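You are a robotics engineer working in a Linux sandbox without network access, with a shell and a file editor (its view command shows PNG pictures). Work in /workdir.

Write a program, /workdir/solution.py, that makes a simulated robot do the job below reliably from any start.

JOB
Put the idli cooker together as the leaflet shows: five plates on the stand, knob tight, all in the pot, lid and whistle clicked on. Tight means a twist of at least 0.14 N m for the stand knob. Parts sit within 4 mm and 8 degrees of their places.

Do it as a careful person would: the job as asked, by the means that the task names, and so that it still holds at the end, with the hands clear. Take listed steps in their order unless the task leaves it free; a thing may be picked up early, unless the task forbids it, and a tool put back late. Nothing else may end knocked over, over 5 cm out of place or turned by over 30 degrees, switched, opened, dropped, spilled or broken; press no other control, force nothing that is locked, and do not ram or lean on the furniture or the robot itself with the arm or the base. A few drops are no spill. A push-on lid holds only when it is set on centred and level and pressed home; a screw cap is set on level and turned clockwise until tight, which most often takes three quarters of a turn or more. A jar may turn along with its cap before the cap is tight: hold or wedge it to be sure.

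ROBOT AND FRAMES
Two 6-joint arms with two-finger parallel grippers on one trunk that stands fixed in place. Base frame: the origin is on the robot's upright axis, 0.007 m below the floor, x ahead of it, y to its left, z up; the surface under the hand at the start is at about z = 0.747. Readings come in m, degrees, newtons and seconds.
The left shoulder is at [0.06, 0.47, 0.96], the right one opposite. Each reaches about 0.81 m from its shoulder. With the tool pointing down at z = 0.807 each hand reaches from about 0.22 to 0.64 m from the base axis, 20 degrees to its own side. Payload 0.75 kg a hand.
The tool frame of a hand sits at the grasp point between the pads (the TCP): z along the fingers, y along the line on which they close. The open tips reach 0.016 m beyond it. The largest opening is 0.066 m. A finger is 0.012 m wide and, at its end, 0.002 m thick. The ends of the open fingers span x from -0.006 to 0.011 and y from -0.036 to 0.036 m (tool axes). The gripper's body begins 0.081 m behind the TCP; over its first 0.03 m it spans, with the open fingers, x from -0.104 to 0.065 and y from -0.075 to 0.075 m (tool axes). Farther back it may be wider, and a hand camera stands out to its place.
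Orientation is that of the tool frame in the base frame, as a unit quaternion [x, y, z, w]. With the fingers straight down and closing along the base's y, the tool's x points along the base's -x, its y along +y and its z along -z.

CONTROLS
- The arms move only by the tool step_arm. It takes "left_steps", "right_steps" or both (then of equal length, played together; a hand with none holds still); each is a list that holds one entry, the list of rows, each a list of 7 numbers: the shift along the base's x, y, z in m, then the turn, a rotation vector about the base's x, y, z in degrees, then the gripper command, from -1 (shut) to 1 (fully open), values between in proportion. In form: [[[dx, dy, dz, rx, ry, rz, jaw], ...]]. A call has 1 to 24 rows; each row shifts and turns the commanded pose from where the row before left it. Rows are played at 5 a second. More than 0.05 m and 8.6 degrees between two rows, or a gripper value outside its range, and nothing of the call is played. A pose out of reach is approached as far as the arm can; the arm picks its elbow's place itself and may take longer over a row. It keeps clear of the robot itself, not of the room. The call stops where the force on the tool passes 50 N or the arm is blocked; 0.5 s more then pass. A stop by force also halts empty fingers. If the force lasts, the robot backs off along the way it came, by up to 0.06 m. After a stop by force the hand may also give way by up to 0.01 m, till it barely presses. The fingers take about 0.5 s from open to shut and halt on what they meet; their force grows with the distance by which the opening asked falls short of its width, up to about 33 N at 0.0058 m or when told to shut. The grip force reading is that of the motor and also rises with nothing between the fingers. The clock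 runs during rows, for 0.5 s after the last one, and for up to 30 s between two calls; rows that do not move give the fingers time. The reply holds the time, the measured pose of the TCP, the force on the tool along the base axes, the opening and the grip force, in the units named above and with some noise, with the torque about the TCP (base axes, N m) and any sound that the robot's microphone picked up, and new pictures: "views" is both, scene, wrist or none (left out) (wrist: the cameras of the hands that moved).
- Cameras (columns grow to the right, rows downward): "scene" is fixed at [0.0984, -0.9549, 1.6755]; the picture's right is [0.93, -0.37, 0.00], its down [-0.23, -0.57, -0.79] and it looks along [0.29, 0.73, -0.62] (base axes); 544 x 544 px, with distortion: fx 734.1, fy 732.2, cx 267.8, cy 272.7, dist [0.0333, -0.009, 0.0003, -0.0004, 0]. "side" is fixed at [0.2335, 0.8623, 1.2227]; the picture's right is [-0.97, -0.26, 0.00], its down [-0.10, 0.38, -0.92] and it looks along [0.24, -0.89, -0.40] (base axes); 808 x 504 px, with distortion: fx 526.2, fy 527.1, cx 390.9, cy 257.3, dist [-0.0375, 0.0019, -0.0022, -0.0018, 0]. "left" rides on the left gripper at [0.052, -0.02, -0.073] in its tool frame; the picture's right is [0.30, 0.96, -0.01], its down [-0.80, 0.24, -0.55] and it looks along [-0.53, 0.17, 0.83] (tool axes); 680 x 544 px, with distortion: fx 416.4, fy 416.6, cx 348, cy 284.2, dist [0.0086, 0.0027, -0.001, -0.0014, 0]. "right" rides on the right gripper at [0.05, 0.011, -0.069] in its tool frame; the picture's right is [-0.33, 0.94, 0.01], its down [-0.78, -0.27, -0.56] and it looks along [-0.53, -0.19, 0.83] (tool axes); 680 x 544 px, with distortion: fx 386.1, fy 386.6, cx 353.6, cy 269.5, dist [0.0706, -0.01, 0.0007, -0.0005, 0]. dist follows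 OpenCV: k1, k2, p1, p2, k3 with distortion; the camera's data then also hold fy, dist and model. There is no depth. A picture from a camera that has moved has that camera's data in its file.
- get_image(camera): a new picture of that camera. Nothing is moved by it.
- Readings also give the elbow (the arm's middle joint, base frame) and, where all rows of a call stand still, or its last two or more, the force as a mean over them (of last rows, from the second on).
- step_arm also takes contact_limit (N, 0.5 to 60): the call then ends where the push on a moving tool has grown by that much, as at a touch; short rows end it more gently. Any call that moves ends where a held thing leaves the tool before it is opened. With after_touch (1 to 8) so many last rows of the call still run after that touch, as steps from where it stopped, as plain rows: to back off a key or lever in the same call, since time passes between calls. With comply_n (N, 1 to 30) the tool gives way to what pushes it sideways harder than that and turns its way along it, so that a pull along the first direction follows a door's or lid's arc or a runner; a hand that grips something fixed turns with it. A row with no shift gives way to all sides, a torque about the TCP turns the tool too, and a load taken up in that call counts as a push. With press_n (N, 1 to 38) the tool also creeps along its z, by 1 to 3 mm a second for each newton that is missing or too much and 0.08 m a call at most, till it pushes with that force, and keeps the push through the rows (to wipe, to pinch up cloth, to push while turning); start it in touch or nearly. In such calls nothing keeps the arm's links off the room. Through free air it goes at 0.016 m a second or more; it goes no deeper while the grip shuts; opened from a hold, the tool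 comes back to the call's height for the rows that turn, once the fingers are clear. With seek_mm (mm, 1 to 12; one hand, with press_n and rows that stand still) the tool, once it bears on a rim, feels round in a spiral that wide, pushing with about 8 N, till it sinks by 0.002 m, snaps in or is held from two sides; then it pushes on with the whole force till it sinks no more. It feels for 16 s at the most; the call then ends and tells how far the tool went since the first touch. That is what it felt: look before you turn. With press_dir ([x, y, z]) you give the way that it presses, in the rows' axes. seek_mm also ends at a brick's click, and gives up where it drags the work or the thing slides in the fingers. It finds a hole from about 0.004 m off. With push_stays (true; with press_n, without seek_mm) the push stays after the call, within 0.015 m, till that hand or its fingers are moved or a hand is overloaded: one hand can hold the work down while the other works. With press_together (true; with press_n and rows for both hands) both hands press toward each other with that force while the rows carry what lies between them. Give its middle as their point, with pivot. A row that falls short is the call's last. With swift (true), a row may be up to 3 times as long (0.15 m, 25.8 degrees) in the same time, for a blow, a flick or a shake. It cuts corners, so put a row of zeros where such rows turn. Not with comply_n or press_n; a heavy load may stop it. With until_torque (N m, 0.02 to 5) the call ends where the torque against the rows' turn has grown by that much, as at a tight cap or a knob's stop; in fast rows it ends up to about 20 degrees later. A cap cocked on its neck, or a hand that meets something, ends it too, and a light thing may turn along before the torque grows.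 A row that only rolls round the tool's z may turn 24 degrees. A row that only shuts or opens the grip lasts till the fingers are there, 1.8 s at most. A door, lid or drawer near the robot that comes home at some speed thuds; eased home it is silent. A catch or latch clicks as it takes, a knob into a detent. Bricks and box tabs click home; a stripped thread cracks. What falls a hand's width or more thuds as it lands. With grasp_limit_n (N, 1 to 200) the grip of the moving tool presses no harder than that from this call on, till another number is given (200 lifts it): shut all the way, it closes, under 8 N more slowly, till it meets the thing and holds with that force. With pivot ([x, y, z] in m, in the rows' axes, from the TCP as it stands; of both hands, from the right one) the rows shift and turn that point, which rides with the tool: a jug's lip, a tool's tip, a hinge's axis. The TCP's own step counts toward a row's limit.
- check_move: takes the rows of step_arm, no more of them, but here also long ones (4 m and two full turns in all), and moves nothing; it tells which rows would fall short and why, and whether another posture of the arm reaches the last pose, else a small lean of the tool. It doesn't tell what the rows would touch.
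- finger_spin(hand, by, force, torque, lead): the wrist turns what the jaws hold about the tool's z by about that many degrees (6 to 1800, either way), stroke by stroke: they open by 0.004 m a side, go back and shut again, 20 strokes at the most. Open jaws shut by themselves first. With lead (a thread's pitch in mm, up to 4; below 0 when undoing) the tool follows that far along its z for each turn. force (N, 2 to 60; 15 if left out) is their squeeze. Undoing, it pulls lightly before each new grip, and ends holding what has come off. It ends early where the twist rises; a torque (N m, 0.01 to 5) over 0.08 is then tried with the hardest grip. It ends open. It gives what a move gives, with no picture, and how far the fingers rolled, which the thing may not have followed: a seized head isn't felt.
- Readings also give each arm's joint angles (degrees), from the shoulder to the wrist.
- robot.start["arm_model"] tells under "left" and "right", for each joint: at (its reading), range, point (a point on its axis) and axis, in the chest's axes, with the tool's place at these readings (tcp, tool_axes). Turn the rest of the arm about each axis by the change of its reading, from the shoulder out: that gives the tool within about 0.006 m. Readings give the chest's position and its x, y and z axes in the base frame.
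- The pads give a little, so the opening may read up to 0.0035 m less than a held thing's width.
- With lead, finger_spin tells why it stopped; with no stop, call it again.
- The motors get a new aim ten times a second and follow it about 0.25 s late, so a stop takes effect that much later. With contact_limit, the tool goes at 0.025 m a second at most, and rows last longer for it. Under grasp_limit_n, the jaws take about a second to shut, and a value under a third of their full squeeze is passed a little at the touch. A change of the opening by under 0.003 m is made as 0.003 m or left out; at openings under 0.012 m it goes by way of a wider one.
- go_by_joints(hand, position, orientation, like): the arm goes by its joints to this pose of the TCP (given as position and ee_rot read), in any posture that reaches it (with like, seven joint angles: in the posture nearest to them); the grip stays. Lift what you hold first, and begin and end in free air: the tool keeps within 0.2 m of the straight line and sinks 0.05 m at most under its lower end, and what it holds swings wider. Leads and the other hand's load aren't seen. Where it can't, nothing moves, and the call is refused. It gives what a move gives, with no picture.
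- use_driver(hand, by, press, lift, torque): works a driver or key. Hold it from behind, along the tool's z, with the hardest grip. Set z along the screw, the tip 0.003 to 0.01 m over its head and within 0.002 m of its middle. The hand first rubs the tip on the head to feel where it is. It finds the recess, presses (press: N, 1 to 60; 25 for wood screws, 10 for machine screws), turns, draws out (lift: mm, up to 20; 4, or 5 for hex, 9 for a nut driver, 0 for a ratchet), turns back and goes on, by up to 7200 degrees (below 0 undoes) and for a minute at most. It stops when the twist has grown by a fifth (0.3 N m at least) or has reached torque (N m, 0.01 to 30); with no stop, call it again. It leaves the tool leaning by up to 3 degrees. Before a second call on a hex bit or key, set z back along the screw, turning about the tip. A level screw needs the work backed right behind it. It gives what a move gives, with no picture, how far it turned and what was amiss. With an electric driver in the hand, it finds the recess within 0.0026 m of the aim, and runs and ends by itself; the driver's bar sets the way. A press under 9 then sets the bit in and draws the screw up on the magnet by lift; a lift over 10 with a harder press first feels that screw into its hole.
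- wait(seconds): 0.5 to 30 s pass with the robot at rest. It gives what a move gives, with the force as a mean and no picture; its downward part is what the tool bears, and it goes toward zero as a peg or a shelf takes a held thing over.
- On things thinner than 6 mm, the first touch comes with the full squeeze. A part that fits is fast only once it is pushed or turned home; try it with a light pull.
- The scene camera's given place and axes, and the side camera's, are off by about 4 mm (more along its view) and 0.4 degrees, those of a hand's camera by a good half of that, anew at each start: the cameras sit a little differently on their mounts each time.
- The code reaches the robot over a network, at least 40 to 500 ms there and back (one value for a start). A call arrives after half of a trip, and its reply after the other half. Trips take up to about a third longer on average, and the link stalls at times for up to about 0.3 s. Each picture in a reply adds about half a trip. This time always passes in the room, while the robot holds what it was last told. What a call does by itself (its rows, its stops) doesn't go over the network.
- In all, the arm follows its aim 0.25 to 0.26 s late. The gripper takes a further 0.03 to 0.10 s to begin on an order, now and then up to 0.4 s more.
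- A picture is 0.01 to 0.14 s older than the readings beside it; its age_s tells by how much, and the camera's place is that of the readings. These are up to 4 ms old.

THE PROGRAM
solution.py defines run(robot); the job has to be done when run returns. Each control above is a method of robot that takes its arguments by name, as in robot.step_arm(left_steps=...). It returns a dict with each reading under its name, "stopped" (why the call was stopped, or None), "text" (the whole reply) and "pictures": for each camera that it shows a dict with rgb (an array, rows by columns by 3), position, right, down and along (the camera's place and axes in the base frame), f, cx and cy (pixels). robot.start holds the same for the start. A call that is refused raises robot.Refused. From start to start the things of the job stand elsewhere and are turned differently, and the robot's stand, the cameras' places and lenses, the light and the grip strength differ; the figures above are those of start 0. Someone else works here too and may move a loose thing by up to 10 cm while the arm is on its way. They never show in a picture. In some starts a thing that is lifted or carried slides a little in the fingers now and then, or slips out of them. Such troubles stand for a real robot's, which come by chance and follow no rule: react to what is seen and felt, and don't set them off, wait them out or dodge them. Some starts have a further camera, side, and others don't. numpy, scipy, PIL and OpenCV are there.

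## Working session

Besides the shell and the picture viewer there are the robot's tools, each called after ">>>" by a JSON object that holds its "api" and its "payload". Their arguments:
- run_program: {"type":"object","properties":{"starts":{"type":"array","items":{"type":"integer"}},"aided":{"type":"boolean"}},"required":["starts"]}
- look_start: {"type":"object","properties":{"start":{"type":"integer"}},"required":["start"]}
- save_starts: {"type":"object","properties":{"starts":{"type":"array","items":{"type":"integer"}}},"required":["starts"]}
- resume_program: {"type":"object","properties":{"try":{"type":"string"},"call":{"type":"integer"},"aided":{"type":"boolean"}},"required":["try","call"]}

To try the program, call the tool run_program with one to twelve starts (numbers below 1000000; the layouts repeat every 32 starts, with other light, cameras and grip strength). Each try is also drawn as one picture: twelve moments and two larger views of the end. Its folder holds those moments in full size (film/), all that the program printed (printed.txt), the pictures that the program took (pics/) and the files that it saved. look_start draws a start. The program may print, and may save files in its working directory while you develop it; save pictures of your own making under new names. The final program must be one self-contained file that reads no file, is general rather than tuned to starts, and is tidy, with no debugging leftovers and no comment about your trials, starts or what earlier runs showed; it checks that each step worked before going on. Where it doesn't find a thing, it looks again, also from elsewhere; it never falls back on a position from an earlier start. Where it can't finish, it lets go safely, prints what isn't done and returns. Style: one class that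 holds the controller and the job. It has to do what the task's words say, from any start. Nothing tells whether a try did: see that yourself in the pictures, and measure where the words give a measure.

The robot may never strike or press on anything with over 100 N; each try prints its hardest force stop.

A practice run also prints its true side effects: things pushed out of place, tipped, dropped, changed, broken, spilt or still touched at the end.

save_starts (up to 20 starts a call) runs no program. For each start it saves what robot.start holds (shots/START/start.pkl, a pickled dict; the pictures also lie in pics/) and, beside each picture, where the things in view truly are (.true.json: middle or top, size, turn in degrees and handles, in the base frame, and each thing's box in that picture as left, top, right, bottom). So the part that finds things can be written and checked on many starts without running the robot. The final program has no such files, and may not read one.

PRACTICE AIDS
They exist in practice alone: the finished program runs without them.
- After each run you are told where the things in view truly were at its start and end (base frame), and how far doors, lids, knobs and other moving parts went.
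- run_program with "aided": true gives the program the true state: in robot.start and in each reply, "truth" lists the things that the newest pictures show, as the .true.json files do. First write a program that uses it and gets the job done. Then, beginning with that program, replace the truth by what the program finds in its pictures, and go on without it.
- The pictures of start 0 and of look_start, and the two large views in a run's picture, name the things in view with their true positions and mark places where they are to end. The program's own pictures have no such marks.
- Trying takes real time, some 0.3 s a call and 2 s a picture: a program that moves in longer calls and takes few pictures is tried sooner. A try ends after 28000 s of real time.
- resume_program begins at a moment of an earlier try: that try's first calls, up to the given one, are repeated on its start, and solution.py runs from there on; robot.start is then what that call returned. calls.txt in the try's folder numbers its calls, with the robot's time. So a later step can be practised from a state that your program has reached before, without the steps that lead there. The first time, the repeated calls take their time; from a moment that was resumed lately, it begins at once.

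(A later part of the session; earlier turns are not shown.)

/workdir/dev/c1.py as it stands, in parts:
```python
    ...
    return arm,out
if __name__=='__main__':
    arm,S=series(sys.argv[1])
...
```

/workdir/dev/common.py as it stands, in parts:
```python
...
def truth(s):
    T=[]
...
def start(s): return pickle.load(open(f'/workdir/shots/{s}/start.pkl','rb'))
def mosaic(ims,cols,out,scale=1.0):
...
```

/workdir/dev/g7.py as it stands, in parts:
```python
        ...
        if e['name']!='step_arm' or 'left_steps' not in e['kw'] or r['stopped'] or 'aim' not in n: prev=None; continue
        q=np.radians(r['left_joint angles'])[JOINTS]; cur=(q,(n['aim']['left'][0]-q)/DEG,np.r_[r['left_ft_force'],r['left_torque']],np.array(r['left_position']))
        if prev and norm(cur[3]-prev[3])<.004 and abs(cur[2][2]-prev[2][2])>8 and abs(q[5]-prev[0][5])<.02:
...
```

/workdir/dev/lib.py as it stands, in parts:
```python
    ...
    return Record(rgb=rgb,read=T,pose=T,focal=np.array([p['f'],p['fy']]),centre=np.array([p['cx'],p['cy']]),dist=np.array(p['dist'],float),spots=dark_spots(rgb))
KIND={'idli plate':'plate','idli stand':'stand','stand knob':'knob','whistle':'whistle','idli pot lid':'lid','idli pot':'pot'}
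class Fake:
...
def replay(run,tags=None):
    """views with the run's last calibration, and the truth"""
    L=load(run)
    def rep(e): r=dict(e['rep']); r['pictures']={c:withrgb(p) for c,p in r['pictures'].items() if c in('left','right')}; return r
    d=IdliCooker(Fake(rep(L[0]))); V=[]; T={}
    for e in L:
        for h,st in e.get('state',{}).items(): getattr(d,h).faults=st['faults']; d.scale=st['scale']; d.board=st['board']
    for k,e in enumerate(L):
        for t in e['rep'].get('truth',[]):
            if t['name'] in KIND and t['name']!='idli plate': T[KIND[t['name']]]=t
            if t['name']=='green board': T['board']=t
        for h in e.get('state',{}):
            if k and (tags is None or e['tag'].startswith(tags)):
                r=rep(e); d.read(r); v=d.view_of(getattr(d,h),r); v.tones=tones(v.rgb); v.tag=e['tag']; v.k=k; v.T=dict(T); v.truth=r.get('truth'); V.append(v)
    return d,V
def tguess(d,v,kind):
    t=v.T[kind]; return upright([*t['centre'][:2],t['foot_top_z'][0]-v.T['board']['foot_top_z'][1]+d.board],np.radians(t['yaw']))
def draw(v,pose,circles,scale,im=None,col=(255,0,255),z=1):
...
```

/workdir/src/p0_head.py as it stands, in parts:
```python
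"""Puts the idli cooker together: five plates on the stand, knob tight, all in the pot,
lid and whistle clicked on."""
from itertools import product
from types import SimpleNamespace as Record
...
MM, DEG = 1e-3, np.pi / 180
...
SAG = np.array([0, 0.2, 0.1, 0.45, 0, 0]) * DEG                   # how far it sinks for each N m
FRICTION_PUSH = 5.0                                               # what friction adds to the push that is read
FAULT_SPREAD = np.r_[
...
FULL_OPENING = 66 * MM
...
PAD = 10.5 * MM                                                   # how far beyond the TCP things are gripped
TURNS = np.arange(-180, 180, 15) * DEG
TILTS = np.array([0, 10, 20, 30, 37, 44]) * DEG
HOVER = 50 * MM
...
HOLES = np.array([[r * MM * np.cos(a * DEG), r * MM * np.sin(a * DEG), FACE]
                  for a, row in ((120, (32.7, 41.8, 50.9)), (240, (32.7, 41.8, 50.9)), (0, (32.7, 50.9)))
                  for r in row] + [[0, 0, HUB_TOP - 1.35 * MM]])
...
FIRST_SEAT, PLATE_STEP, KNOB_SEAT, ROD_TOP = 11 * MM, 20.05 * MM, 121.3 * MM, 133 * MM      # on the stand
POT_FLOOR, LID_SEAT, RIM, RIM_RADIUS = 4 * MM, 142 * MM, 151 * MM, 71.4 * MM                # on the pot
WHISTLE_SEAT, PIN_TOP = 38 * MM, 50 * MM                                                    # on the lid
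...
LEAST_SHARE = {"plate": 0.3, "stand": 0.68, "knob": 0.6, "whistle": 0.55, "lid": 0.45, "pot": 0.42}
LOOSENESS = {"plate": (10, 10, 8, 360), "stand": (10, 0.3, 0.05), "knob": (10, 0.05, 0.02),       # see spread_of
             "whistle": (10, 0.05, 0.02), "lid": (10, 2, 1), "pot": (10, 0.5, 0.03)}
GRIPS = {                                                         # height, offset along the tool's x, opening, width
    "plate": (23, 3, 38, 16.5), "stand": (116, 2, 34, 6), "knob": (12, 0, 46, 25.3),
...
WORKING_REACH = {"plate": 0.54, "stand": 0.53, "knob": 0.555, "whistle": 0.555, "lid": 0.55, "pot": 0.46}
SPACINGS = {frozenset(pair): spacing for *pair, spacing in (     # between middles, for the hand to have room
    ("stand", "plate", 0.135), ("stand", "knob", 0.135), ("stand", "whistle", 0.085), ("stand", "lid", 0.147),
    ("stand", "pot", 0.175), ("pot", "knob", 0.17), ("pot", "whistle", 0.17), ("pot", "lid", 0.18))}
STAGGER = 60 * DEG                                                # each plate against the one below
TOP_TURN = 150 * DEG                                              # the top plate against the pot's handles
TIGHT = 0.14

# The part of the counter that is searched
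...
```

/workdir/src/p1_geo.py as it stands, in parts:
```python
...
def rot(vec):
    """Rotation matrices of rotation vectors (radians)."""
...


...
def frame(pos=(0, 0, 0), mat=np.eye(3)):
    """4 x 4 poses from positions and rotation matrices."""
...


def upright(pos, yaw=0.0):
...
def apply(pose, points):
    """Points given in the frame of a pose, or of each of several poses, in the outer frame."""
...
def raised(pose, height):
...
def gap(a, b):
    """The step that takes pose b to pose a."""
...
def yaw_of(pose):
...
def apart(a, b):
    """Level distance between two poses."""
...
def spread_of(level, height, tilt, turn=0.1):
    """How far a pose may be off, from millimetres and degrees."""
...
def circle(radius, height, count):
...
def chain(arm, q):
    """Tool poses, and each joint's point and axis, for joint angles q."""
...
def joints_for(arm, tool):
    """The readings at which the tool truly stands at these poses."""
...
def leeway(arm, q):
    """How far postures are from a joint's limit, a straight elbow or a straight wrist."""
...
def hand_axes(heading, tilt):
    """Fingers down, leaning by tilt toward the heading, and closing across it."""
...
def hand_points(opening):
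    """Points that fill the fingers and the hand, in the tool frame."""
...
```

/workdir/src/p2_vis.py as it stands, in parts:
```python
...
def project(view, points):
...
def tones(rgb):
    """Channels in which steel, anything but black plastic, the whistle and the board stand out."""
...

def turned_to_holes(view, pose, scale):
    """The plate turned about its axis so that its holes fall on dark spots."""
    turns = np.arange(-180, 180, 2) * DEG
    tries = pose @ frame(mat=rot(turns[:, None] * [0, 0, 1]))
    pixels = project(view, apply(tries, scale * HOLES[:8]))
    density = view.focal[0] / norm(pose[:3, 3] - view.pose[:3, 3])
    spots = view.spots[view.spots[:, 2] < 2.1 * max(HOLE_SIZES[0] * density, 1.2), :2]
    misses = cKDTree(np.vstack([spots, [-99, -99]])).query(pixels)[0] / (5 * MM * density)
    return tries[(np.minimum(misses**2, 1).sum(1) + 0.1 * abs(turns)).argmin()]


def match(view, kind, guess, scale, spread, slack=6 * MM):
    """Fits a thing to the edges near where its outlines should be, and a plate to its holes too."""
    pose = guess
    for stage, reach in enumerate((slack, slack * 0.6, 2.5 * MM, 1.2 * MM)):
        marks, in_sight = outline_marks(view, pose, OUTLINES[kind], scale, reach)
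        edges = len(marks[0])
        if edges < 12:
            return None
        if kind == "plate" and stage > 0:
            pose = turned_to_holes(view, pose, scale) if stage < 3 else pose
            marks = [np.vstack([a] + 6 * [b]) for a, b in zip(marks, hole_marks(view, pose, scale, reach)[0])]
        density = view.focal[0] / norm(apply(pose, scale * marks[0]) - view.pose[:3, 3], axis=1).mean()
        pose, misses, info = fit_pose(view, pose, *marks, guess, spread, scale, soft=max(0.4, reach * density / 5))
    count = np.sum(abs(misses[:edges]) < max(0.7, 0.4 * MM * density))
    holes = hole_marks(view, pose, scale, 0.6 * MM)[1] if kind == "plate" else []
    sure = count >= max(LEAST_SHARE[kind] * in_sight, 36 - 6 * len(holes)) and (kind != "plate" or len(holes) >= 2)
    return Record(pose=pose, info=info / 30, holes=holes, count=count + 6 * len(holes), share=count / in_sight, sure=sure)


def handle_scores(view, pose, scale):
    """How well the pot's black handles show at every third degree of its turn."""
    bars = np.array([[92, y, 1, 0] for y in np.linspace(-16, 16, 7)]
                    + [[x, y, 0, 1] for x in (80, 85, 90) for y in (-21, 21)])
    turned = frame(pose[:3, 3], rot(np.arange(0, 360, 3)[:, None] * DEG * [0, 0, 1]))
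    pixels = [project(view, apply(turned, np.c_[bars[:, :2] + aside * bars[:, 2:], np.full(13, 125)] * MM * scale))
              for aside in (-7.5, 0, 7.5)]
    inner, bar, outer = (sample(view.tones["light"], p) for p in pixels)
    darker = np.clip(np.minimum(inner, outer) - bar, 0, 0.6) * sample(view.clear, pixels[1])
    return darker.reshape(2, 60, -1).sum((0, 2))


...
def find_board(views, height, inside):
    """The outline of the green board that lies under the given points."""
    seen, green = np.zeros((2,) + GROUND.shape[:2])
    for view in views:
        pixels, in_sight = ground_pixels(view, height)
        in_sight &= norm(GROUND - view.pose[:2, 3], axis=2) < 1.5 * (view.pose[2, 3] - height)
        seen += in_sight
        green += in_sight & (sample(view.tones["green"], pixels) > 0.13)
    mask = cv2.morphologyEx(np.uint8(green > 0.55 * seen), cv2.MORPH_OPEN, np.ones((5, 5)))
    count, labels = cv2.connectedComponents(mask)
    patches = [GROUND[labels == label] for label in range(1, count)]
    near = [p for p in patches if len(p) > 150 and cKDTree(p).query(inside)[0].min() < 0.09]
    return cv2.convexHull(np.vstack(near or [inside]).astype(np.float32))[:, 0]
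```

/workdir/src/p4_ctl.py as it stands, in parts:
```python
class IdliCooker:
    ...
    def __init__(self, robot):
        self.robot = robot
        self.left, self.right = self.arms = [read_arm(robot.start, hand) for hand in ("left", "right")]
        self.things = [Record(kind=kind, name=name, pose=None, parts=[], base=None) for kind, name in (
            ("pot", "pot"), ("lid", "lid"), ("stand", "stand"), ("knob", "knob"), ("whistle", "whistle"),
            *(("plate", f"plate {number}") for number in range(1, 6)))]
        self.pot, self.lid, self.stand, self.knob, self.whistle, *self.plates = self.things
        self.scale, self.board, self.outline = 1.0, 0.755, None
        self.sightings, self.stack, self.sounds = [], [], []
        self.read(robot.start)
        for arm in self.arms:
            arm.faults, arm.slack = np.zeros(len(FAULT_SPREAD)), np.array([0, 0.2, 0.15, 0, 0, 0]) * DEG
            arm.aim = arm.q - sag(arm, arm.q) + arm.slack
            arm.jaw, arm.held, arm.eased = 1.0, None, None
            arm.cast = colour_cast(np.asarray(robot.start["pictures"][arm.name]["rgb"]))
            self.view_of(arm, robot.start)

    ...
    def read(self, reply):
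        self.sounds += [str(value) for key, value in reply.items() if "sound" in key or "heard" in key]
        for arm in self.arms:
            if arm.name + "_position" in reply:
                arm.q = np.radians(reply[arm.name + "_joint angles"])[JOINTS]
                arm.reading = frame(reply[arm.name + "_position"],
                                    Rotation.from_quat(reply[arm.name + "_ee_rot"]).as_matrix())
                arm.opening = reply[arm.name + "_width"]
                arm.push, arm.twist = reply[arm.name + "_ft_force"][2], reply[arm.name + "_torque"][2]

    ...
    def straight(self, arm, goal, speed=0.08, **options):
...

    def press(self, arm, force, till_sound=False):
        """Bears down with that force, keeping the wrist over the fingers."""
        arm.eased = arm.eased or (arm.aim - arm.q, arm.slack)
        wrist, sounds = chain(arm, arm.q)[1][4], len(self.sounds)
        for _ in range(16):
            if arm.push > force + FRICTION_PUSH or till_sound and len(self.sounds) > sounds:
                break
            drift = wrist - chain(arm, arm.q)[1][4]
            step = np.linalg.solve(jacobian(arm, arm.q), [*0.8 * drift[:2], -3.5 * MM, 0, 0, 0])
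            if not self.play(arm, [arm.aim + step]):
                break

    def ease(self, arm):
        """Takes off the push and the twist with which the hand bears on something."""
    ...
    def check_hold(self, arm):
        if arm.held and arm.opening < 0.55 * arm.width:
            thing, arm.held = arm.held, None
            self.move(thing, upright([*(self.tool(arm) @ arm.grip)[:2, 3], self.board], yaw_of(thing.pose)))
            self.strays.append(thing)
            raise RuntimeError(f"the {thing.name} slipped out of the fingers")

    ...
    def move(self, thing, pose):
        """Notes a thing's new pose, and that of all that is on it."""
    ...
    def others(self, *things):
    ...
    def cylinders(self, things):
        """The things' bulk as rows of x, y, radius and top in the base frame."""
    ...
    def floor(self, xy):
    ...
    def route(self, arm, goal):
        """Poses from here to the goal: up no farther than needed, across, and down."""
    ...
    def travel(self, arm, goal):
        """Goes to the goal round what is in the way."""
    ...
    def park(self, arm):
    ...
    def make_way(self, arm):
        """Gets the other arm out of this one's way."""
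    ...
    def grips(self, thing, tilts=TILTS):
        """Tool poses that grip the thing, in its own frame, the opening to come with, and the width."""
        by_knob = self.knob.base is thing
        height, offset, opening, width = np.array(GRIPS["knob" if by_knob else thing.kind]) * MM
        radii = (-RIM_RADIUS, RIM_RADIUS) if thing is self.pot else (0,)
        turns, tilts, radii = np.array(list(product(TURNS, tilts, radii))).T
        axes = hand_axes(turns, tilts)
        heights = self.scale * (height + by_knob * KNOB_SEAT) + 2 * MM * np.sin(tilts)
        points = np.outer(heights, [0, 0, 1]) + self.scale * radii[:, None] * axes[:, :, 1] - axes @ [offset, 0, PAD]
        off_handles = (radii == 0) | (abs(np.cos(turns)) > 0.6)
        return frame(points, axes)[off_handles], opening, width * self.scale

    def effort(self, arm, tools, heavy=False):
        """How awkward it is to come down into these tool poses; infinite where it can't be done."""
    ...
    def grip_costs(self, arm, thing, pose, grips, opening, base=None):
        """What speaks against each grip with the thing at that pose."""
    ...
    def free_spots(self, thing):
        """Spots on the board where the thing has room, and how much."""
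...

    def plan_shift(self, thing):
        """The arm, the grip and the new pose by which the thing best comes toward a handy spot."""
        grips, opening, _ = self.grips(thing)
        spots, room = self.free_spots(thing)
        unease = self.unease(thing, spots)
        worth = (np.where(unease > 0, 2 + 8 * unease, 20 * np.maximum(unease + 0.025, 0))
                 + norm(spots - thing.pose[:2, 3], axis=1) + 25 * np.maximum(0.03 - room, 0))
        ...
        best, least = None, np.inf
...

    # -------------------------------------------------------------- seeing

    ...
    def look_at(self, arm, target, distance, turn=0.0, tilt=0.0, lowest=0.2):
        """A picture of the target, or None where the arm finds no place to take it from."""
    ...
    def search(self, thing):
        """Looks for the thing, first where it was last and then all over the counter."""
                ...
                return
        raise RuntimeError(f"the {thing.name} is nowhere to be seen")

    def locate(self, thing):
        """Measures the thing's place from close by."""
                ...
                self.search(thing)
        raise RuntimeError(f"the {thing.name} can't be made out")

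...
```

```bash
cd /workdir && python3 - <<'EOF'
s=open('src/p2_vis.py').read()
s=s.replace('''def turned_to_holes(view, pose, scale):
    """The plate turned about its axis so that its holes fall on dark spots."""
    turns = np.arange(-180, 180, 2) * DEG
    tries = pose @ frame(mat=rot(turns[:, None] * [0, 0, 1]))
    pixels = project(view, apply(tries, scale * HOLES[:8]))''','''def turn_to_holes(view, pose, scale):
    """The turn about its axis that brings a plate's holes onto dark spots."""
    turns = np.arange(-180, 180, 2) * DEG
    tries = upright([0, 0, 0], turns)
    pixels = project(view, apply(pose @ tries, scale * HOLES[:8]))''')
s=s.replace('''            pose = turned_to_holes(view, pose, scale) if stage < 3 else pose
''','''            if stage < 3:
                pose, guess = np.array([pose, guess]) @ turn_to_holes(view, pose, scale)
''')
s=s.replace("turned = frame(pose[:3, 3], rot(np.arange(0, 360, 3)[:, None] * DEG * [0, 0, 1]))","turned = upright(pose[:3, 3], np.arange(0, 360, 3) * DEG)")
open('src/p2_vis.py','w').write(s)
s=open('src/p0_head.py').read()
s=s.replace("(10, 10, 8, 360)","(10, 10, 8, 10)").replace("TIGHT = 0.14\n","TIGHT = 0.14                                                      # N m\nSTROKE = 158 * DEG                                                # the wrist's roll to either side\n")
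open('src/p0_head.py','w').write(s)
s=open('src/p4_ctl.py').read()
s=s.replace("self.sightings, self.stack, self.sounds = [], [], []","self.sightings, self.stack, self.strays, self.snaps = [], [], [], 0")
s=s.replace('''        self.sounds += [str(value) for key, value in reply.items() if "sound" in key or "heard" in key]''','''        self.snaps += any(sound in str(reply.get("heard")) for sound in ("snap", "click"))''')
s=s.replace("def press(self, arm, force, till_sound=False):","def press(self, arm, force):").replace('''"""Bears down with that force, keeping the wrist over the fingers."""''','''"""Bears down with that force, or till something snaps in, keeping the wrist over the fingers."""''')
s=s.replace("wrist, sounds = chain(arm, arm.q)[1][4], len(self.sounds)","wrist, snaps = chain(arm, arm.q)[1][4], self.snaps").replace("till_sound and len(self.sounds) > sounds","self.snaps > snaps")
s=s.replace('''        by_knob = self.knob.base is thing
        height, offset, opening, width = np.array(GRIPS["knob" if by_knob else thing.kind]) * MM
        radii = (-RIM_RADIUS, RIM_RADIUS) if thing is self.pot else (0,)''','''        kind, seat = (("knob", KNOB_SEAT) if self.knob.base is thing else
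                      ("lid", LID_SEAT) if self.lid.base is thing else (thing.kind, 0))
        height, offset, opening, width = np.array(GRIPS[kind]) * MM
        radii = (-RIM_RADIUS, RIM_RADIUS) if kind == "pot" else (0,)''').replace("(height + by_knob * KNOB_SEAT)","(height + seat)")
a=s.index('    def plan_shift'); b=s.index('    # -------------------------------------------------------------- seeing')
s=s[:a]+'''    def plan_drop(self, arm, thing, grips, taking, most_unease=np.inf):
        """The cost, the grip and the pose for putting the thing down at the handiest spot in the arm's reach."""
        spots, room = self.free_spots(thing)
        unease = self.unease(thing, spots)
        worth = (np.where(unease > -4 * MM, 2 + 8 * unease, 20 * np.maximum(unease + 0.025, 0))
                 + norm(spots - thing.pose[:2, 3], axis=1) + 25 * np.maximum(0.03 - room, 0))
        for stray in self.strays:
            worth += 30 * np.maximum(0.25 - norm(spots - stray.pose[:2, 3], axis=1), 0)
        worth[unease > most_unease] = np.inf
        order = np.argsort(worth + 10 * np.maximum(norm(spots - arm.shoulder[:2], axis=1) - 0.6, 0))
        best, opening, skin = (np.inf, None, None), self.grips(thing)[1], self.skin(thing)
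        for i in np.r_[order[:6], order[6:200:5]]:
            poses = upright([*spots[i], self.board], TURNS)
            if worth[i] + taking.min() < best[0] and np.isfinite(self.effort(arm, poses[:, None] @ grips)).any():
                costs = worth[i] + taking + self.grip_costs(arm, thing, poses[:, None], grips, opening)
                costs[self.room(poses, skin, self.others(thing)) < 6 * MM] = np.inf
                turn, grip = np.unravel_index(costs.argmin(), costs.shape)
                if costs.min() < best[0]:
                    best = costs.min(), grips[grip], poses[turn]
        return best

    def plan_shift(self, thing):
        """The cost, the grip, the new pose and the arm by which the thing best comes toward a handy spot."""
        grips, opening, _ = self.grips(thing)
        most_unease = max(self.unease(thing, thing.pose[:2, 3]) - 0.03, -4 * MM)
        plans, tilts = [(np.inf,)], grips[:, 2, 2].round(3)
        for arm in self.arms:
            taking = self.grip_costs(arm, thing, thing.pose, grips, opening)
            choice = [i for tilt in set(tilts) for i in np.argsort(taking + 99 * (tilts != tilt))[:3] if taking[i] < np.inf]
            if choice:
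                plans.append((*self.plan_drop(arm, thing, grips[choice], taking[choice], most_unease), arm))
        return min(plans, key=lambda plan: plan[0])

    def plan_fit(self, thing, base, poses, tilts=(0,)):
        """The cost, the left hand's grip and the pose for taking the thing to the best of the poses on the base."""
        grips, opening, _ = self.grips(thing, tilts)
        costs = (self.grip_costs(self.left, thing, thing.pose, grips, opening)
                 + self.grip_costs(self.left, thing, poses[:, None], grips, opening, base))
        pose, grip = np.unravel_index(costs.argmin(), costs.shape)
        return costs.min(), grips[grip], poses[pose]

'''+s[b:]
s=s.replace('''            self.move(thing, upright([*(self.tool(arm) @ arm.grip)[:2, 3], self.board], yaw_of(thing.pose)))
            self.strays.append(thing)
            raise RuntimeError(f"the {thing.name} slipped out of the fingers")''','''            self.move(thing, self.tool(arm) @ arm.grip)
            raise self.astray(thing, "slipped out of the fingers")

    def astray(self, thing, how):
        """Notes that the thing has to be looked for, and gives the setback to raise."""
        if all(thing is not stray for stray in self.strays):
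            self.strays.append(thing)
        return RuntimeError(f"the {thing.kind} {how}")''')
s=s.replace('the {thing.name} is nowhere','the {thing.kind} is nowhere').replace("the {thing.name} can't","the {thing.kind} can't")
open('src/p4_ctl.py','w').write(s)
EOF
cat > src/p5_job.py <<'EOF'

    # ------------------------------------------------------------ handling

    def take(self, arm, thing, grip):
        """Picks the thing up with the tool at that pose in the thing's frame."""
        _, opening, arm.width = self.grips(thing)
        planned = thing.pose @ grip
        self.make_way(arm)
        self.travel(arm, raised(planned, HOVER))
        self.set_opening(arm, FULL_OPENING)
        if not self.sight(self.look(arm), thing):
            raise self.astray(thing, "isn't where it was")
        goal = thing.pose @ grip
        if apart(goal, planned) > 0.015 or abs(gap(goal, planned)[5]) > 15 * DEG:
            raise self.astray(thing, "has moved")
        self.set_opening(arm, opening)
        self.settle(arm, raised(goal, 0.028), 1.5 * MM)
        if self.lower(arm, raised(goal, MM), 3.5 * MM):
            if gap(self.tool(arm), goal)[2] > 7 * MM:
                raise self.astray(thing, "is in the fingers' way")
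            goal[2, 3] = self.tool(arm)[2, 3] + 3 * MM
            self.ease(arm)
        self.settle(arm, goal)
        self.set_opening(arm, 0)
        if abs(arm.opening - arm.width) > MM + 0.1 * arm.width:
            self.set_opening(arm, opening)
            raise self.astray(thing, "isn't between the fingers")
        miss = (inv(self.tool(arm)) @ thing.pose @ grip)[:3, 3]
        arm.held, arm.grip = thing, frame(miss * [1, 0, 1]) @ inv(grip)
        shifts = np.vstack([np.zeros(3), circle(8 * MM, 0, 8)])
        room = self.room(frame(shifts) @ thing.pose, self.skin(thing), self.others(thing))
        self.straight(arm, frame(shifts[np.minimum(room, 0.01).argmax()]) @ raised(goal, 0.028), 0.04)
        self.check_hold(arm)

    def check_grip(self, arm):
        """Measures how the held thing sits in the fingers. Gives the picture of what lies beyond it."""
        view, thing = self.look(arm), arm.held
        self.check_hold(arm)
        face = self.face(thing)
        self.move(thing, self.tool(arm) @ arm.grip)
        if face.kind in PLAY:
            fits = [match(view, face.kind, raised(face.pose, -slid * MM), self.scale, spread_of(*PLAY[face.kind]), 3 * MM)
                    for slid in (0, 4, 8, 12)]
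            best = max((fit for fit in fits if fit and fit.sure), key=lambda fit: fit.count, default=None)
            if best:
                self.move(thing, best.pose @ inv(face.pose) @ thing.pose)
                arm.grip = inv(self.tool(arm)) @ thing.pose
        if thing is not self.lid:
            outline = cv2.convexHull(project(view, apply(thing.pose, self.skin(thing))).astype(np.int32))
            cv2.fillConvexPoly(view.clear, outline, 0)
        return view

    def let_go(self, arm, rise=HOVER):
        """Opens the hand and draws it up."""
        thing, arm.held = arm.held, None
        self.ease(arm)
        self.move(thing, self.tool(arm) @ arm.grip)
        self.set_opening(arm, self.grips(thing)[1])
        self.straight(arm, raised(self.tool(arm), rise), 0.06)
        self.set_opening(arm, FULL_OPENING)

    def put_down(self, arm, pose):
        """Sets what the hand holds on the board."""
        thing = arm.held
        self.travel(arm, raised(pose, 0.028) @ inv(arm.grip))
        self.check_grip(arm)
        goal = pose @ inv(arm.grip)
        self.settle(arm, raised(goal, 0.02), 2 * MM)
        self.lower(arm, raised(goal, -0.016))
        if gap(self.tool(arm), goal)[2] > 0.016:
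            raise RuntimeError(f"something is under the {thing.kind}")
        self.let_go(arm)
        self.move(thing, upright([*thing.pose[:2, 3], self.board], yaw_of(thing.pose)))
        if not self.sight(self.look(arm), thing):
            self.search(thing)

    def shift(self, thing):
        """Moves the thing toward a spot where the left hand can work on it. Tells whether there was a way."""
        cost, *plan = self.plan_shift(thing)
        if cost < np.inf:
            grip, pose, arm = plan
            self.take(arm, thing, grip)
            self.put_down(arm, pose)
        return cost < np.inf

    def bring(self, thing):
        """Passes the thing on till it stands handy for the left hand. Tells whether it does."""
        for _ in range(4):
            if self.unease(thing, thing.pose[:2, 3]) < 4 * MM:
                return True
            if not self.shift(thing):
                break
        return False

    def fetch(self, thing, base, poses):
        """Picks the thing up with the left hand upright. Gives the turn that it is to have on the base."""
        cost, grip, pose = self.plan_fit(thing, base, poses)
        if cost == np.inf:
            self.shift(thing)
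            raise RuntimeError(f"the {thing.kind} is awkward to take")
        self.take(self.left, thing, grip)
        return yaw_of(pose)

    def over(self, base, height, turn):
        """The tool pose that has what the left hand holds upright on the base's axis."""
        return upright(base.pose[:3, 3] + [0, 0, height * self.scale], turn) @ inv(self.left.grip)

    def height_on(self, base):
        """How high on the base the foot of what the left hand holds is, at the parts' nominal size."""
        return ((self.tool(self.left) @ self.left.grip)[2, 3] - base.pose[2, 3]) / self.scale

    def aim(self, base, face=None):
        """Measures the held thing and its base in one picture."""
        whole = base.base or base
        was = whole.pose
        if not self.sight(self.check_grip(self.left), whole, face) or apart(whole.pose, was) > 0.02:
            raise self.astray(whole, "isn't where it was")

    def line_up(self, base, top, turn, face=None):
        """Brings what the left hand holds just over the top of the base, aiming by sight."""
        self.travel(self.left, self.over(base, top + 0.025, turn))
        for clearance in (0.012, 0.005):
            self.aim(base, face)
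            self.settle(self.left, self.over(base, top + clearance, turn), clearance / 10)

    def attach(self, part, base, seat):
        part.base = base
        base.parts.append(part)
        self.move(part, upright(base.pose[:3, 3] + [0, 0, seat * self.scale], yaw_of(part.pose)))

    def detach(self, part):
        part.base.parts.pop()
        part.base = None

    def recover(self):
        """Frees the hands after a setback and finds what has gone astray."""
        for arm in self.arms:
            if arm.eased:
                self.ease(arm)
                self.straight(arm, raised(self.tool(arm), 0.025), 0.04)
            self.check_hold(arm)
            if arm.held:
                cost, _, pose = self.plan_drop(arm, arm.held, inv(arm.grip)[None], np.zeros(1))
                if cost == np.inf:
                    raise RuntimeError(f"there is no room to put the {arm.held.kind} down")
                self.put_down(arm, pose)
        while self.strays:
            thing = self.strays[-1]
            if not (thing.kind == "plate" and apart(thing.pose, self.stand.pose) < 0.01 and self.threaded(thing)):
                self.move(thing, upright([*thing.pose[:2, 3], self.floor(thing.pose[:2, 3])], yaw_of(thing.pose)))
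                self.search(thing)
            self.strays.pop()

    # ----------------------------------------------------------------- job

    def make_room(self):
        """Brings the stand to a handy spot once there is one, and the small parts out of the plates' way."""
        if self.bring(self.stand):
            for thing in (self.knob, self.whistle):
                if apart(thing.pose, self.stand.pose) < SPACINGS[frozenset(("stand", thing.kind))] * self.scale - 4 * MM:
                    self.shift(thing)

    def plan_plate(self, plate, turns):
        """Plans the plate's way onto the rod, at one of these turns against the plate below."""
        poses = upright(self.stand.pose[:3, 3] + [0, 0, ROD_TOP - 0.03], yaw_of(self.face(self.stand).pose) + turns)
        return self.plan_fit(plate, self.stand, poses, TILTS)

    def next_plate(self):
        """The loose plate that is most in the stand's way, or else the handiest."""
        def urgency(plate):
            return min(apart(plate.pose, self.stand.pose), 0.14) * 30 + norm(plate.pose[:2, 3] - self.left.shoulder[:2])
        return min((plate for plate in self.plates if not plate.base), key=urgency)

    def thread_plate(self, count):
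        """Puts plates on the stand till it holds that many."""
        arm, stand = self.left, self.stand
        while len(self.stack) < count:
            self.make_room()
            plate = self.next_plate()
            turns = np.array([STAGGER]) if self.stack else TURNS
            if self.plan_plate(plate, turns)[0] > 2.5 and self.shift(plate):
                self.make_room()
            cost, grip, pose = self.plan_plate(plate, turns)
            if cost > 3.5 and self.stack:
                cost, grip, pose = self.plan_plate(plate, STAGGER * np.array([1, 3, 5]))
            if cost == np.inf:
                raise RuntimeError("the plate can't be taken to the stand")
            if not self.stack:
                self.locate(stand)
            self.take(arm, plate, grip)
            seat, turn = FIRST_SEAT + PLATE_STEP * len(self.stack), yaw_of(pose)
            self.travel(arm, self.over(stand, ROD_TOP + 0.022, turn))
            self.settle(arm, self.over(stand, ROD_TOP + 0.01, turn), 2 * MM)
            self.check_grip(arm)
            self.settle(arm, self.over(stand, ROD_TOP - 0.004, turn))
            if self.lower(arm, self.over(stand, ROD_TOP - 0.024, turn)):
                raise self.astray(stand, "isn't under the plate's hub")
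            seated = self.lower(arm, self.over(stand, max(seat - 8 * MM, PALM_CLEAR), turn), 4 * MM)
            if self.stack and not seated:
                raise self.astray(stand, "isn't under the plate")
            self.let_go(arm, max(ROD_TOP + 0.01 - self.height_on(stand), HOVER))
            if not self.threaded(plate):
                self.astray(stand, "")
                raise self.astray(plate, "isn't on the stand")

    def threaded(self, plate):
        """Checks by sight that the plate lies on top of those on the stand."""
        seat = FIRST_SEAT + PLATE_STEP * len(self.stack)
        was = self.stand.pose
        self.attach(plate, self.stand, seat)
        self.stack.append(plate)
        for turn in (None, 0, 70):
            view = self.look(self.left) if turn is None else self.look_at(self.left, plate.pose[:3, 3], 0.2, turn * DEG)
            fit = view and self.spot(view, self.stand)
            if fit and apart(fit.pose, was) < 0.02 and abs(fit.pose[2, 3] - plate.pose[2, 3]) < 4 * MM:
                return self.sight(view, self.stand)
        self.detach(self.stack.pop())
        return False

    def screwing_pose(self):
        """The tool upright round the knob on the stand, rolled back for a full stroke."""
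        top = self.stack[-1].pose[:3, 3]
        height = (KNOB_SEAT - FIRST_SEAT - 4 * PLATE_STEP + 0.014) * self.scale + PAD
        return frame(top + [0, 0, height], hand_axes(np.arctan2(*(top - self.left.shoulder)[1::-1]) + STROKE, 0.0))

    def start_knob(self):
        """Sets the knob on the rod and gives it its first turn."""
        arm, stand = self.left, self.stand
        self.bring(stand)
        self.bring(self.knob)
        self.fetch(self.knob, stand, upright(stand.pose[:3, 3] + [0, 0, KNOB_SEAT], TURNS))
        turn = yaw_of(self.screwing_pose() @ arm.grip)
        self.line_up(stand, ROD_TOP, turn)
        if not self.lower(arm, self.over(stand, KNOB_SEAT - 4 * MM, turn)):
            raise self.astray(stand, "isn't under the knob")
        self.press(arm, 8)
        self.roll(arm, -STROKE, 13.5 * DEG)
        self.check_hold(arm)
        self.ease(arm)
        arm.held = None
        self.attach(self.knob, stand, KNOB_SEAT)
        self.set_opening(arm, self.grips(stand)[1])

    def tighten_knob(self):
        """Turns the knob stroke by stroke, bearing down so that the stand doesn't turn along."""
        arm, stand, top = self.left, self.stand, self.stack[-1]
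        _, opening, width = self.grips(stand)
        if apart(self.tool(arm), top.pose) > 0.01:
            self.bring(stand)
            self.make_way(arm)
            self.travel(arm, raised(self.screwing_pose(), HOVER))
        force = 10
        for _ in range(15):
            self.roll(arm, STROKE, 22 * DEG)
            was = top.pose
            if not self.sight(self.look(arm), stand) or apart(top.pose, was) > 0.02:
                raise self.astray(stand, "isn't where it was")
            if abs(gap(top.pose, was)[5]) > 10 * DEG:
                force = max(force + 4, 28)
            self.settle(arm, self.screwing_pose())
            self.set_opening(arm, 0)
            if abs(arm.opening - width) > 3 * MM:
                self.set_opening(arm, opening)
                self.detach(self.knob)
                raise self.astray(self.knob, "isn't on the rod")
            self.press(arm, min(force, 36))
            through = self.roll(arm, -STROKE, 13.5 * DEG, until_torque=1.5 * TIGHT if force > 10 else 0.5 * TIGHT)
            twist = np.mean([self.call("wait", seconds=0.5)["left_torque"][2] for _ in range(1 if through else 4)])
            self.ease(arm)
            self.set_opening(arm, opening)
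            if not through and force > 10 and twist > TIGHT + FRICTION_TWIST:
                self.straight(arm, raised(self.tool(arm), HOVER))
                return
            force = force if through else max(force, 28)
        raise RuntimeError("the knob doesn't get tight")

    def screw_knob(self):
        if not self.knob.base:
            self.start_knob()
        self.tighten_knob()

    def fill_pot(self):
        """Lowers the stand with its plates into the middle of the pot."""
        arm, pot, stand, top = self.left, self.pot, self.stand, self.stack[-1]
        if stand.base:
            self.detach(stand)
        if apart(stand.pose, pot.pose) > 0.02:
            if not self.bring(pot):
                raise RuntimeError("the pot can't be brought close")
            self.bring(stand)
            self.locate(pot)
            turns = yaw_of(pot.pose) + TOP_TURN - yaw_of(top.pose) + yaw_of(stand.pose) + np.array([0, np.pi])
            turn = self.fetch(stand, pot, upright(pot.pose[:3, 3] + [0, 0, RIM - 0.03], turns))
            self.travel(arm, self.over(pot, RIM + 0.022, turn))
            self.check_grip(arm)
            self.settle(arm, self.over(pot, RIM + 0.008, turn))
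            if self.lower(arm, self.over(pot, 0.045, turn), 4 * MM):
                raise self.astray(pot, "isn't under the stand")
        else:
            turn = yaw_of(stand.pose)
            grips = self.grips(stand, (0,))[0]
            self.take(arm, stand, grips[self.effort(arm, stand.pose @ grips).argmin()])
        for height in (0.03, 0.012, 0.012, 0.012, 0.012):
            self.aim(pot)
            if arm.eased and apart(stand.pose, pot.pose) < 1.5 * MM:
                break
            self.ease(arm)
            self.settle(arm, self.over(pot, height, turn))
            if height < 0.02:
                self.lower(arm, self.over(pot, POT_FLOOR - 8 * MM, turn))
        self.let_go(arm)
        self.attach(stand, pot, POT_FLOOR)
        view = self.look(arm)
        rim = match(view, "pot", pot.pose, self.scale, spread_of(*LOOSENESS["pot"]))
        plate = match(view, "plate", top.pose, self.scale, spread_of(*LOOSENESS["plate"]))
        if not (rim and rim.sure and plate and plate.sure):
            raise self.astray(pot, "doesn't show the plates inside")
        pot.pose, top.pose = rim.pose, plate.pose
        if apart(rim.pose, plate.pose) > 2.5 * MM:
            raise RuntimeError("the stand is off the pot's middle")

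    def click_on(self, part, base, top, seat, face):
        """Sets the part on its base and presses till it snaps in."""
        arm = self.left
        self.bring(part)
        if norm(self.pot.pose[:2, 3] - arm.shoulder[:2]) > WORKING_REACH["stand"]:
            self.bring(self.pot)
        turn = self.fetch(part, self.pot, upright(base.pose[:3, 3] + [0, 0, seat], TURNS))
        for _ in range(3):
            self.line_up(base, top, turn, face)
            snaps = self.snaps
            self.lower(arm, self.over(base, seat - 8 * MM, turn), 2 * MM)
            if self.snaps == snaps:
                self.press(arm, 36 if self.height_on(base) < seat + 5 * MM else 8)
            if self.snaps > snaps or self.holds_fast(base, seat, turn, face):
                self.let_go(arm)
                self.attach(part, base, seat)
                self.sight(self.look(arm), self.pot)
                return
        raise RuntimeError(f"the {part.kind} doesn't click on")

    def holds_fast(self, base, seat, turn, face):
        """Pulls lightly at the held part and tells whether its base comes along."""
        arm = self.left
        self.ease(arm)
        self.straight(arm, raised(self.tool(arm), 0.016), 0.03)
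        self.aim(base, face)
        return False

    def persist(self, step):
        """Tries a step till it is done, recovering from setbacks. Tells whether it was done."""
        for _ in range(7):
            try:
                self.recover()
                step()
                return True
            except (RuntimeError, self.robot.Refused) as setback:
                print(f"Setback: {setback}.")
        return False

    def work(self):
        steps = [("finding the parts", self.survey),
                 *((f"plate {count} on the stand", partial(self.thread_plate, count)) for count in range(1, 6)),
                 ("knob tight", self.screw_knob),
                 ("all in the pot", self.fill_pot),
                 ("lid clicked on", lambda: self.click_on(self.lid, self.pot, RIM, LID_SEAT, self.stack[-1])),
                 ("whistle clicked on", lambda: self.click_on(self.whistle, self.lid, PIN_TOP, WHISTLE_SEAT, self.lid))]
        while steps and self.persist(steps[0][1]):
            steps.pop(0)
        self.strays.clear()
        for arm in self.arms:
            self.persist(partial(self.park, arm))
        print("Not done: " + ", ".join(what for what, _ in steps) + "." if steps else "The idli cooker is put together.")
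EOF
python3 - <<'EOF'
s=open('/workdir/src/p0_head.py').read()
s=s.replace("from itertools","from functools import partial\nfrom itertools")
s=s.replace("FRICTION_PUSH = 5.0                                               # what friction adds to the push that is read","FRICTION_PUSH, FRICTION_TWIST = 5.0, 0.12                         # what friction adds to the readings")
s=s.replace('GRIPS = {','''PLAY = {"plate": (3, 4, 3, 3), "lid": (3, 4, 2), "knob": (0.1, 3, 0.02), "whistle": (0.1, 3, 0.02)}   # in the fingers
GRIPS = {''')
s=s.replace("POT_FLOOR, LID","PALM_CLEAR = 23 * MM                                              # any lower, and the rod would meet the palm\nPOT_FLOOR, LID")
open('/workdir/src/p0_head.py','w').write(s)
EOF
cat > /workdir/dev/ideal.py <<'EOF'
from lib import *
import sys,time,io,contextlib,traceback
def layout(s):
    T=truth(s)
    if s<8: T=T+[t for t in truth(s+32) if not any(u['name']==t['name'] and norm(np.array(u['centre'][:2])-t['centre'][:2])<.06 for u in T if 'centre' in u) and 'centre' in t]
    return T
class Ideal(IdliCooker):
    def __init__(s,n,seed=0):
        st=start(n); super().__init__(Fake(st)); s.robot.Refused=KeyError; s.log=[]; s.n=n; s.rng=np.random.default_rng(seed+n); s.seed=seed
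    def survey(s):
        T=layout(s.n); b=[t for t in T if t['name']=='green board'][0]; s.board=b['foot_top_z'][1]
        s.outline=apply(upright(b['centre'],np.radians(b['yaw'])),np.array([[1,1,0],[1,-1,0],[-1,-1,0],[-1,1,0]])*b['size']/2)[:,:2].astype(np.float32)
        for t in T:
            if t['name'] in KIND:
                free=[x for x in s.things if x.kind==KIND[t['name']] and x.pose is None]
                if free: free[0].pose=upright([*t['centre'][:2],s.board],s.rng.uniform(0,6.28) if t['name']=='idli plate' else np.radians(t['yaw']))
        for t in s.things:
            if t.pose is None:
                t.pose=frame([.4,.2,s.board]); sp,room=s.free_spots(t); s.log.append('(+%s)'%t.kind)
                if not len(sp): t.pose=frame([.35,s.outline[:,1].max()+.03,s.board]); continue
                t.pose=frame([*sp[np.argmin(norm(sp-[.33,.25],axis=1))],s.board])
        s.park(s.right)
    def tool(s,arm): return chain(arm,arm.q)[0]
    def trace(s,arm,poses,speed,**k):
        q=joints_for(arm,poses); arm.q=q[-1]
        if leeway(arm,q).min()<-2*DEG: s.log.append('!lee%.0f'%(leeway(arm,q).min()/DEG))
        s.top=poses[:,2,3].max()-poses[-1,2,3]
        pts=hand_points(arm.opening)
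        if arm.held and speed>.07: pts=np.vstack([pts,apply(arm.grip,s.skin(arm.held))])
        r=s.room(poses,pts,s.others(arm.held)).min()
        if r<.002 and speed>.07: s.log.append('!room%.0f'%(r*1e3))
        return True
    def settle(s,arm,goal,within=0): s.straight(arm,goal,.01)
    def lower(s,arm,goal,step=0):
        f=sys._getframe(1); name=f.f_code.co_name; s.straight(arm,goal,.01)
        if name=='put_down': s.straight(arm,raised(goal,.016),.01)
        return name in('put_down','start_knob') or name=='thread_plate' and step>0
    def press(s,arm,f): s.snaps+=1
    def roll(s,arm,a,st,**k): arm.q[5]=a; return not k
    def call(s,*a,**k): return {'left_torque':[0,0,1]}
    def set_opening(s,arm,o): arm.opening=o or arm.width
    def look(s,arm): return Record(clear=None)
    def sight(s,view,*a): return view is not None
    def spot(s,view,t): return Record(pose=s.face(t).pose)
    def check_grip(s,arm): s.move(arm.held,s.tool(arm)@arm.grip); return s.look(arm)
    def take(s,arm,t,g):
        q=joints_for(arm,t.pose@g); s.log.append('%s:%s%d'%(arm.name[0].upper(),t.kind[:2],round(np.arccos(-g[2,2])/DEG))); super().take(arm,t,g)
    def put_down(s,arm,pose):
        r=s.route(arm,raised(pose,.028)@inv(arm.grip)); h=0 if r is None else r[:,2,3].max()-r[-1,2,3]
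        s.log[-1]+='>'+('^%d'%round(h*100) if h>.01 else ''); super().put_down(arm,pose)
import lib
lib.match=lambda view,kind,guess,*a:Record(pose=guess,sure=True)
def one(a):
    n,seed=a; t0=time.time(); d=Ideal(n,seed); o=io.StringIO()
    with contextlib.redirect_stdout(o):
        try: d.work()
        except Exception: print(traceback.format_exc()[-500:])
    m=list(dict.fromkeys(o.getvalue().replace('The idli cooker is put together.','').strip().split('\n')))
    return '%d %ds %s %s'%(n,time.time()-t0,' '.join(d.log).replace('L:','')[:150],' '.join(m)[:(500 if 'File' in o.getvalue() else 110)])
if __name__=='__main__':
    from multiprocessing import Pool
    with Pool(2) as p:
        for r in p.imap(one,[(n,int(sys.argv[2]) if len(sys.argv)>2 else 0) for n in eval(sys.argv[1])]):
            if len(sys.argv)<4 or '!' in r or 'Set' in r or 'File' in r: print(r,flush=True)
EOF
cd /workdir/dev && time python3 ideal.py "range(4)"
```

```text
Traceback (most recent call last):
  File "/workdir/dev/ideal.py", line 1, in <module>
    from lib import *
  File "/workdir/dev/lib.py", line 4, in <module>
    for _f in sorted(glob.glob('/workdir/src/p*.py')): exec(compile(open(_f).read(),_f,'exec'))
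                                                            ~~~~~~~^^^^^^^^^^^^^^^^^^^^^^^^^^^
  File "/workdir/src/p5_job.py", line 4
    def take(self, arm, thing, grip):
IndentationError: unexpected indent

real	0m0.451s
user	0m0.284s
sys	0m0.079s
```

```bash
cd /workdir/dev && python3 - <<'EOF'
s=open('lib.py').read()
s=s.replace("for _f in sorted(glob.glob('/workdir/src/p*.py')): exec(compile(open(_f).read(),_f,'exec'))","_s=''.join(open(_f).read() for _f in sorted(glob.glob('/workdir/src/p*.py'))); open('/tmp/all.py','w').write(_s); exec(compile(_s,'/tmp/all.py','exec'))")
s=s.replace(" v.tones=tones(v.rgb);","")
open('lib.py','w').write(s)
EOF
time python3 ideal.py "range(4)"
```

```text
0 9s st10> pl0 st0>^3 pl0 pl0 pl10 pl37 kn0 R:po0> po0> Setback: the pot can't be brought close. Not done: all in the pot, lid clicked on, whistle clicked on.
1 11s pl10 st10> pl0 pl0 pl0 pl30 kn0 R:po37> po0>^10 st0 R:li20> li0 wh0 
2 15s pl10 st10> pl0 pl0 pl0 pl37 kn0 R:po0>^3 po0>^10 st0 R:li10> li0 R:wh0> wh0 
3 9s st20>^3 pl0 pl0 pl0 pl0 pl44> pl0 kn0 R:po0>^3 po0> Setback: the pot can't be brought close. Not done: all in the pot, lid clicked on, whistle clicked on.
real	0m25.025s
user	0m44.539s
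sys	0m0.331s
```

```bash
cd /workdir/dev && cat > iv.py <<'EOF'
from ideal import *
def pic(d,txt):
    S=400; im=np.full((190,330,3),235,np.uint8); P=lambda xy:(int((0.50-xy[1])*S),int((0.70-xy[0])*S))
    cv2.fillConvexPoly(im,np.array([P(p) for p in d.outline]),(150,210,150))
    for r in (.46,.53): cv2.circle(im,P(d.left.shoulder),int(r*S),(0,0,255))
    cv2.circle(im,P(d.right.shoulder),int(.65*S),(255,120,0))
    for t in d.things:
        for x,y,r,_ in d.cylinders([t]): cv2.circle(im,P((x,y)),int(r*S),{'pot':(90,0,140),'whistle':(255,0,0),'lid':(0,130,160)}.get(t.kind,(0,0,0)),1,cv2.LINE_AA)
    cv2.putText(im,txt,(2,12),0,.4,(0,0,0)); return im
ims=[]
class V(Ideal):
    def put_down(s,arm,pose):
        k=arm.held.kind; super().put_down(arm,pose)
        if k=='pot': s.ims.append(pic(s,s.log[-1]))
    def survey(s): super().survey(); s.ims=[pic(s,str(s.n))]
    def screw_knob(s): super().screw_knob(); s.ims.append(pic(s,''))
for n in eval(sys.argv[1]):
    d=V(n)
    with contextlib.redirect_stdout(io.StringIO()): d.work()
    ims+=(d.ims+[d.ims[0]*0]*4)[:4]
mosaic(ims,4,'m0.png')
EOF
python3 iv.py "range(5)"
```

```text
(no output)
```

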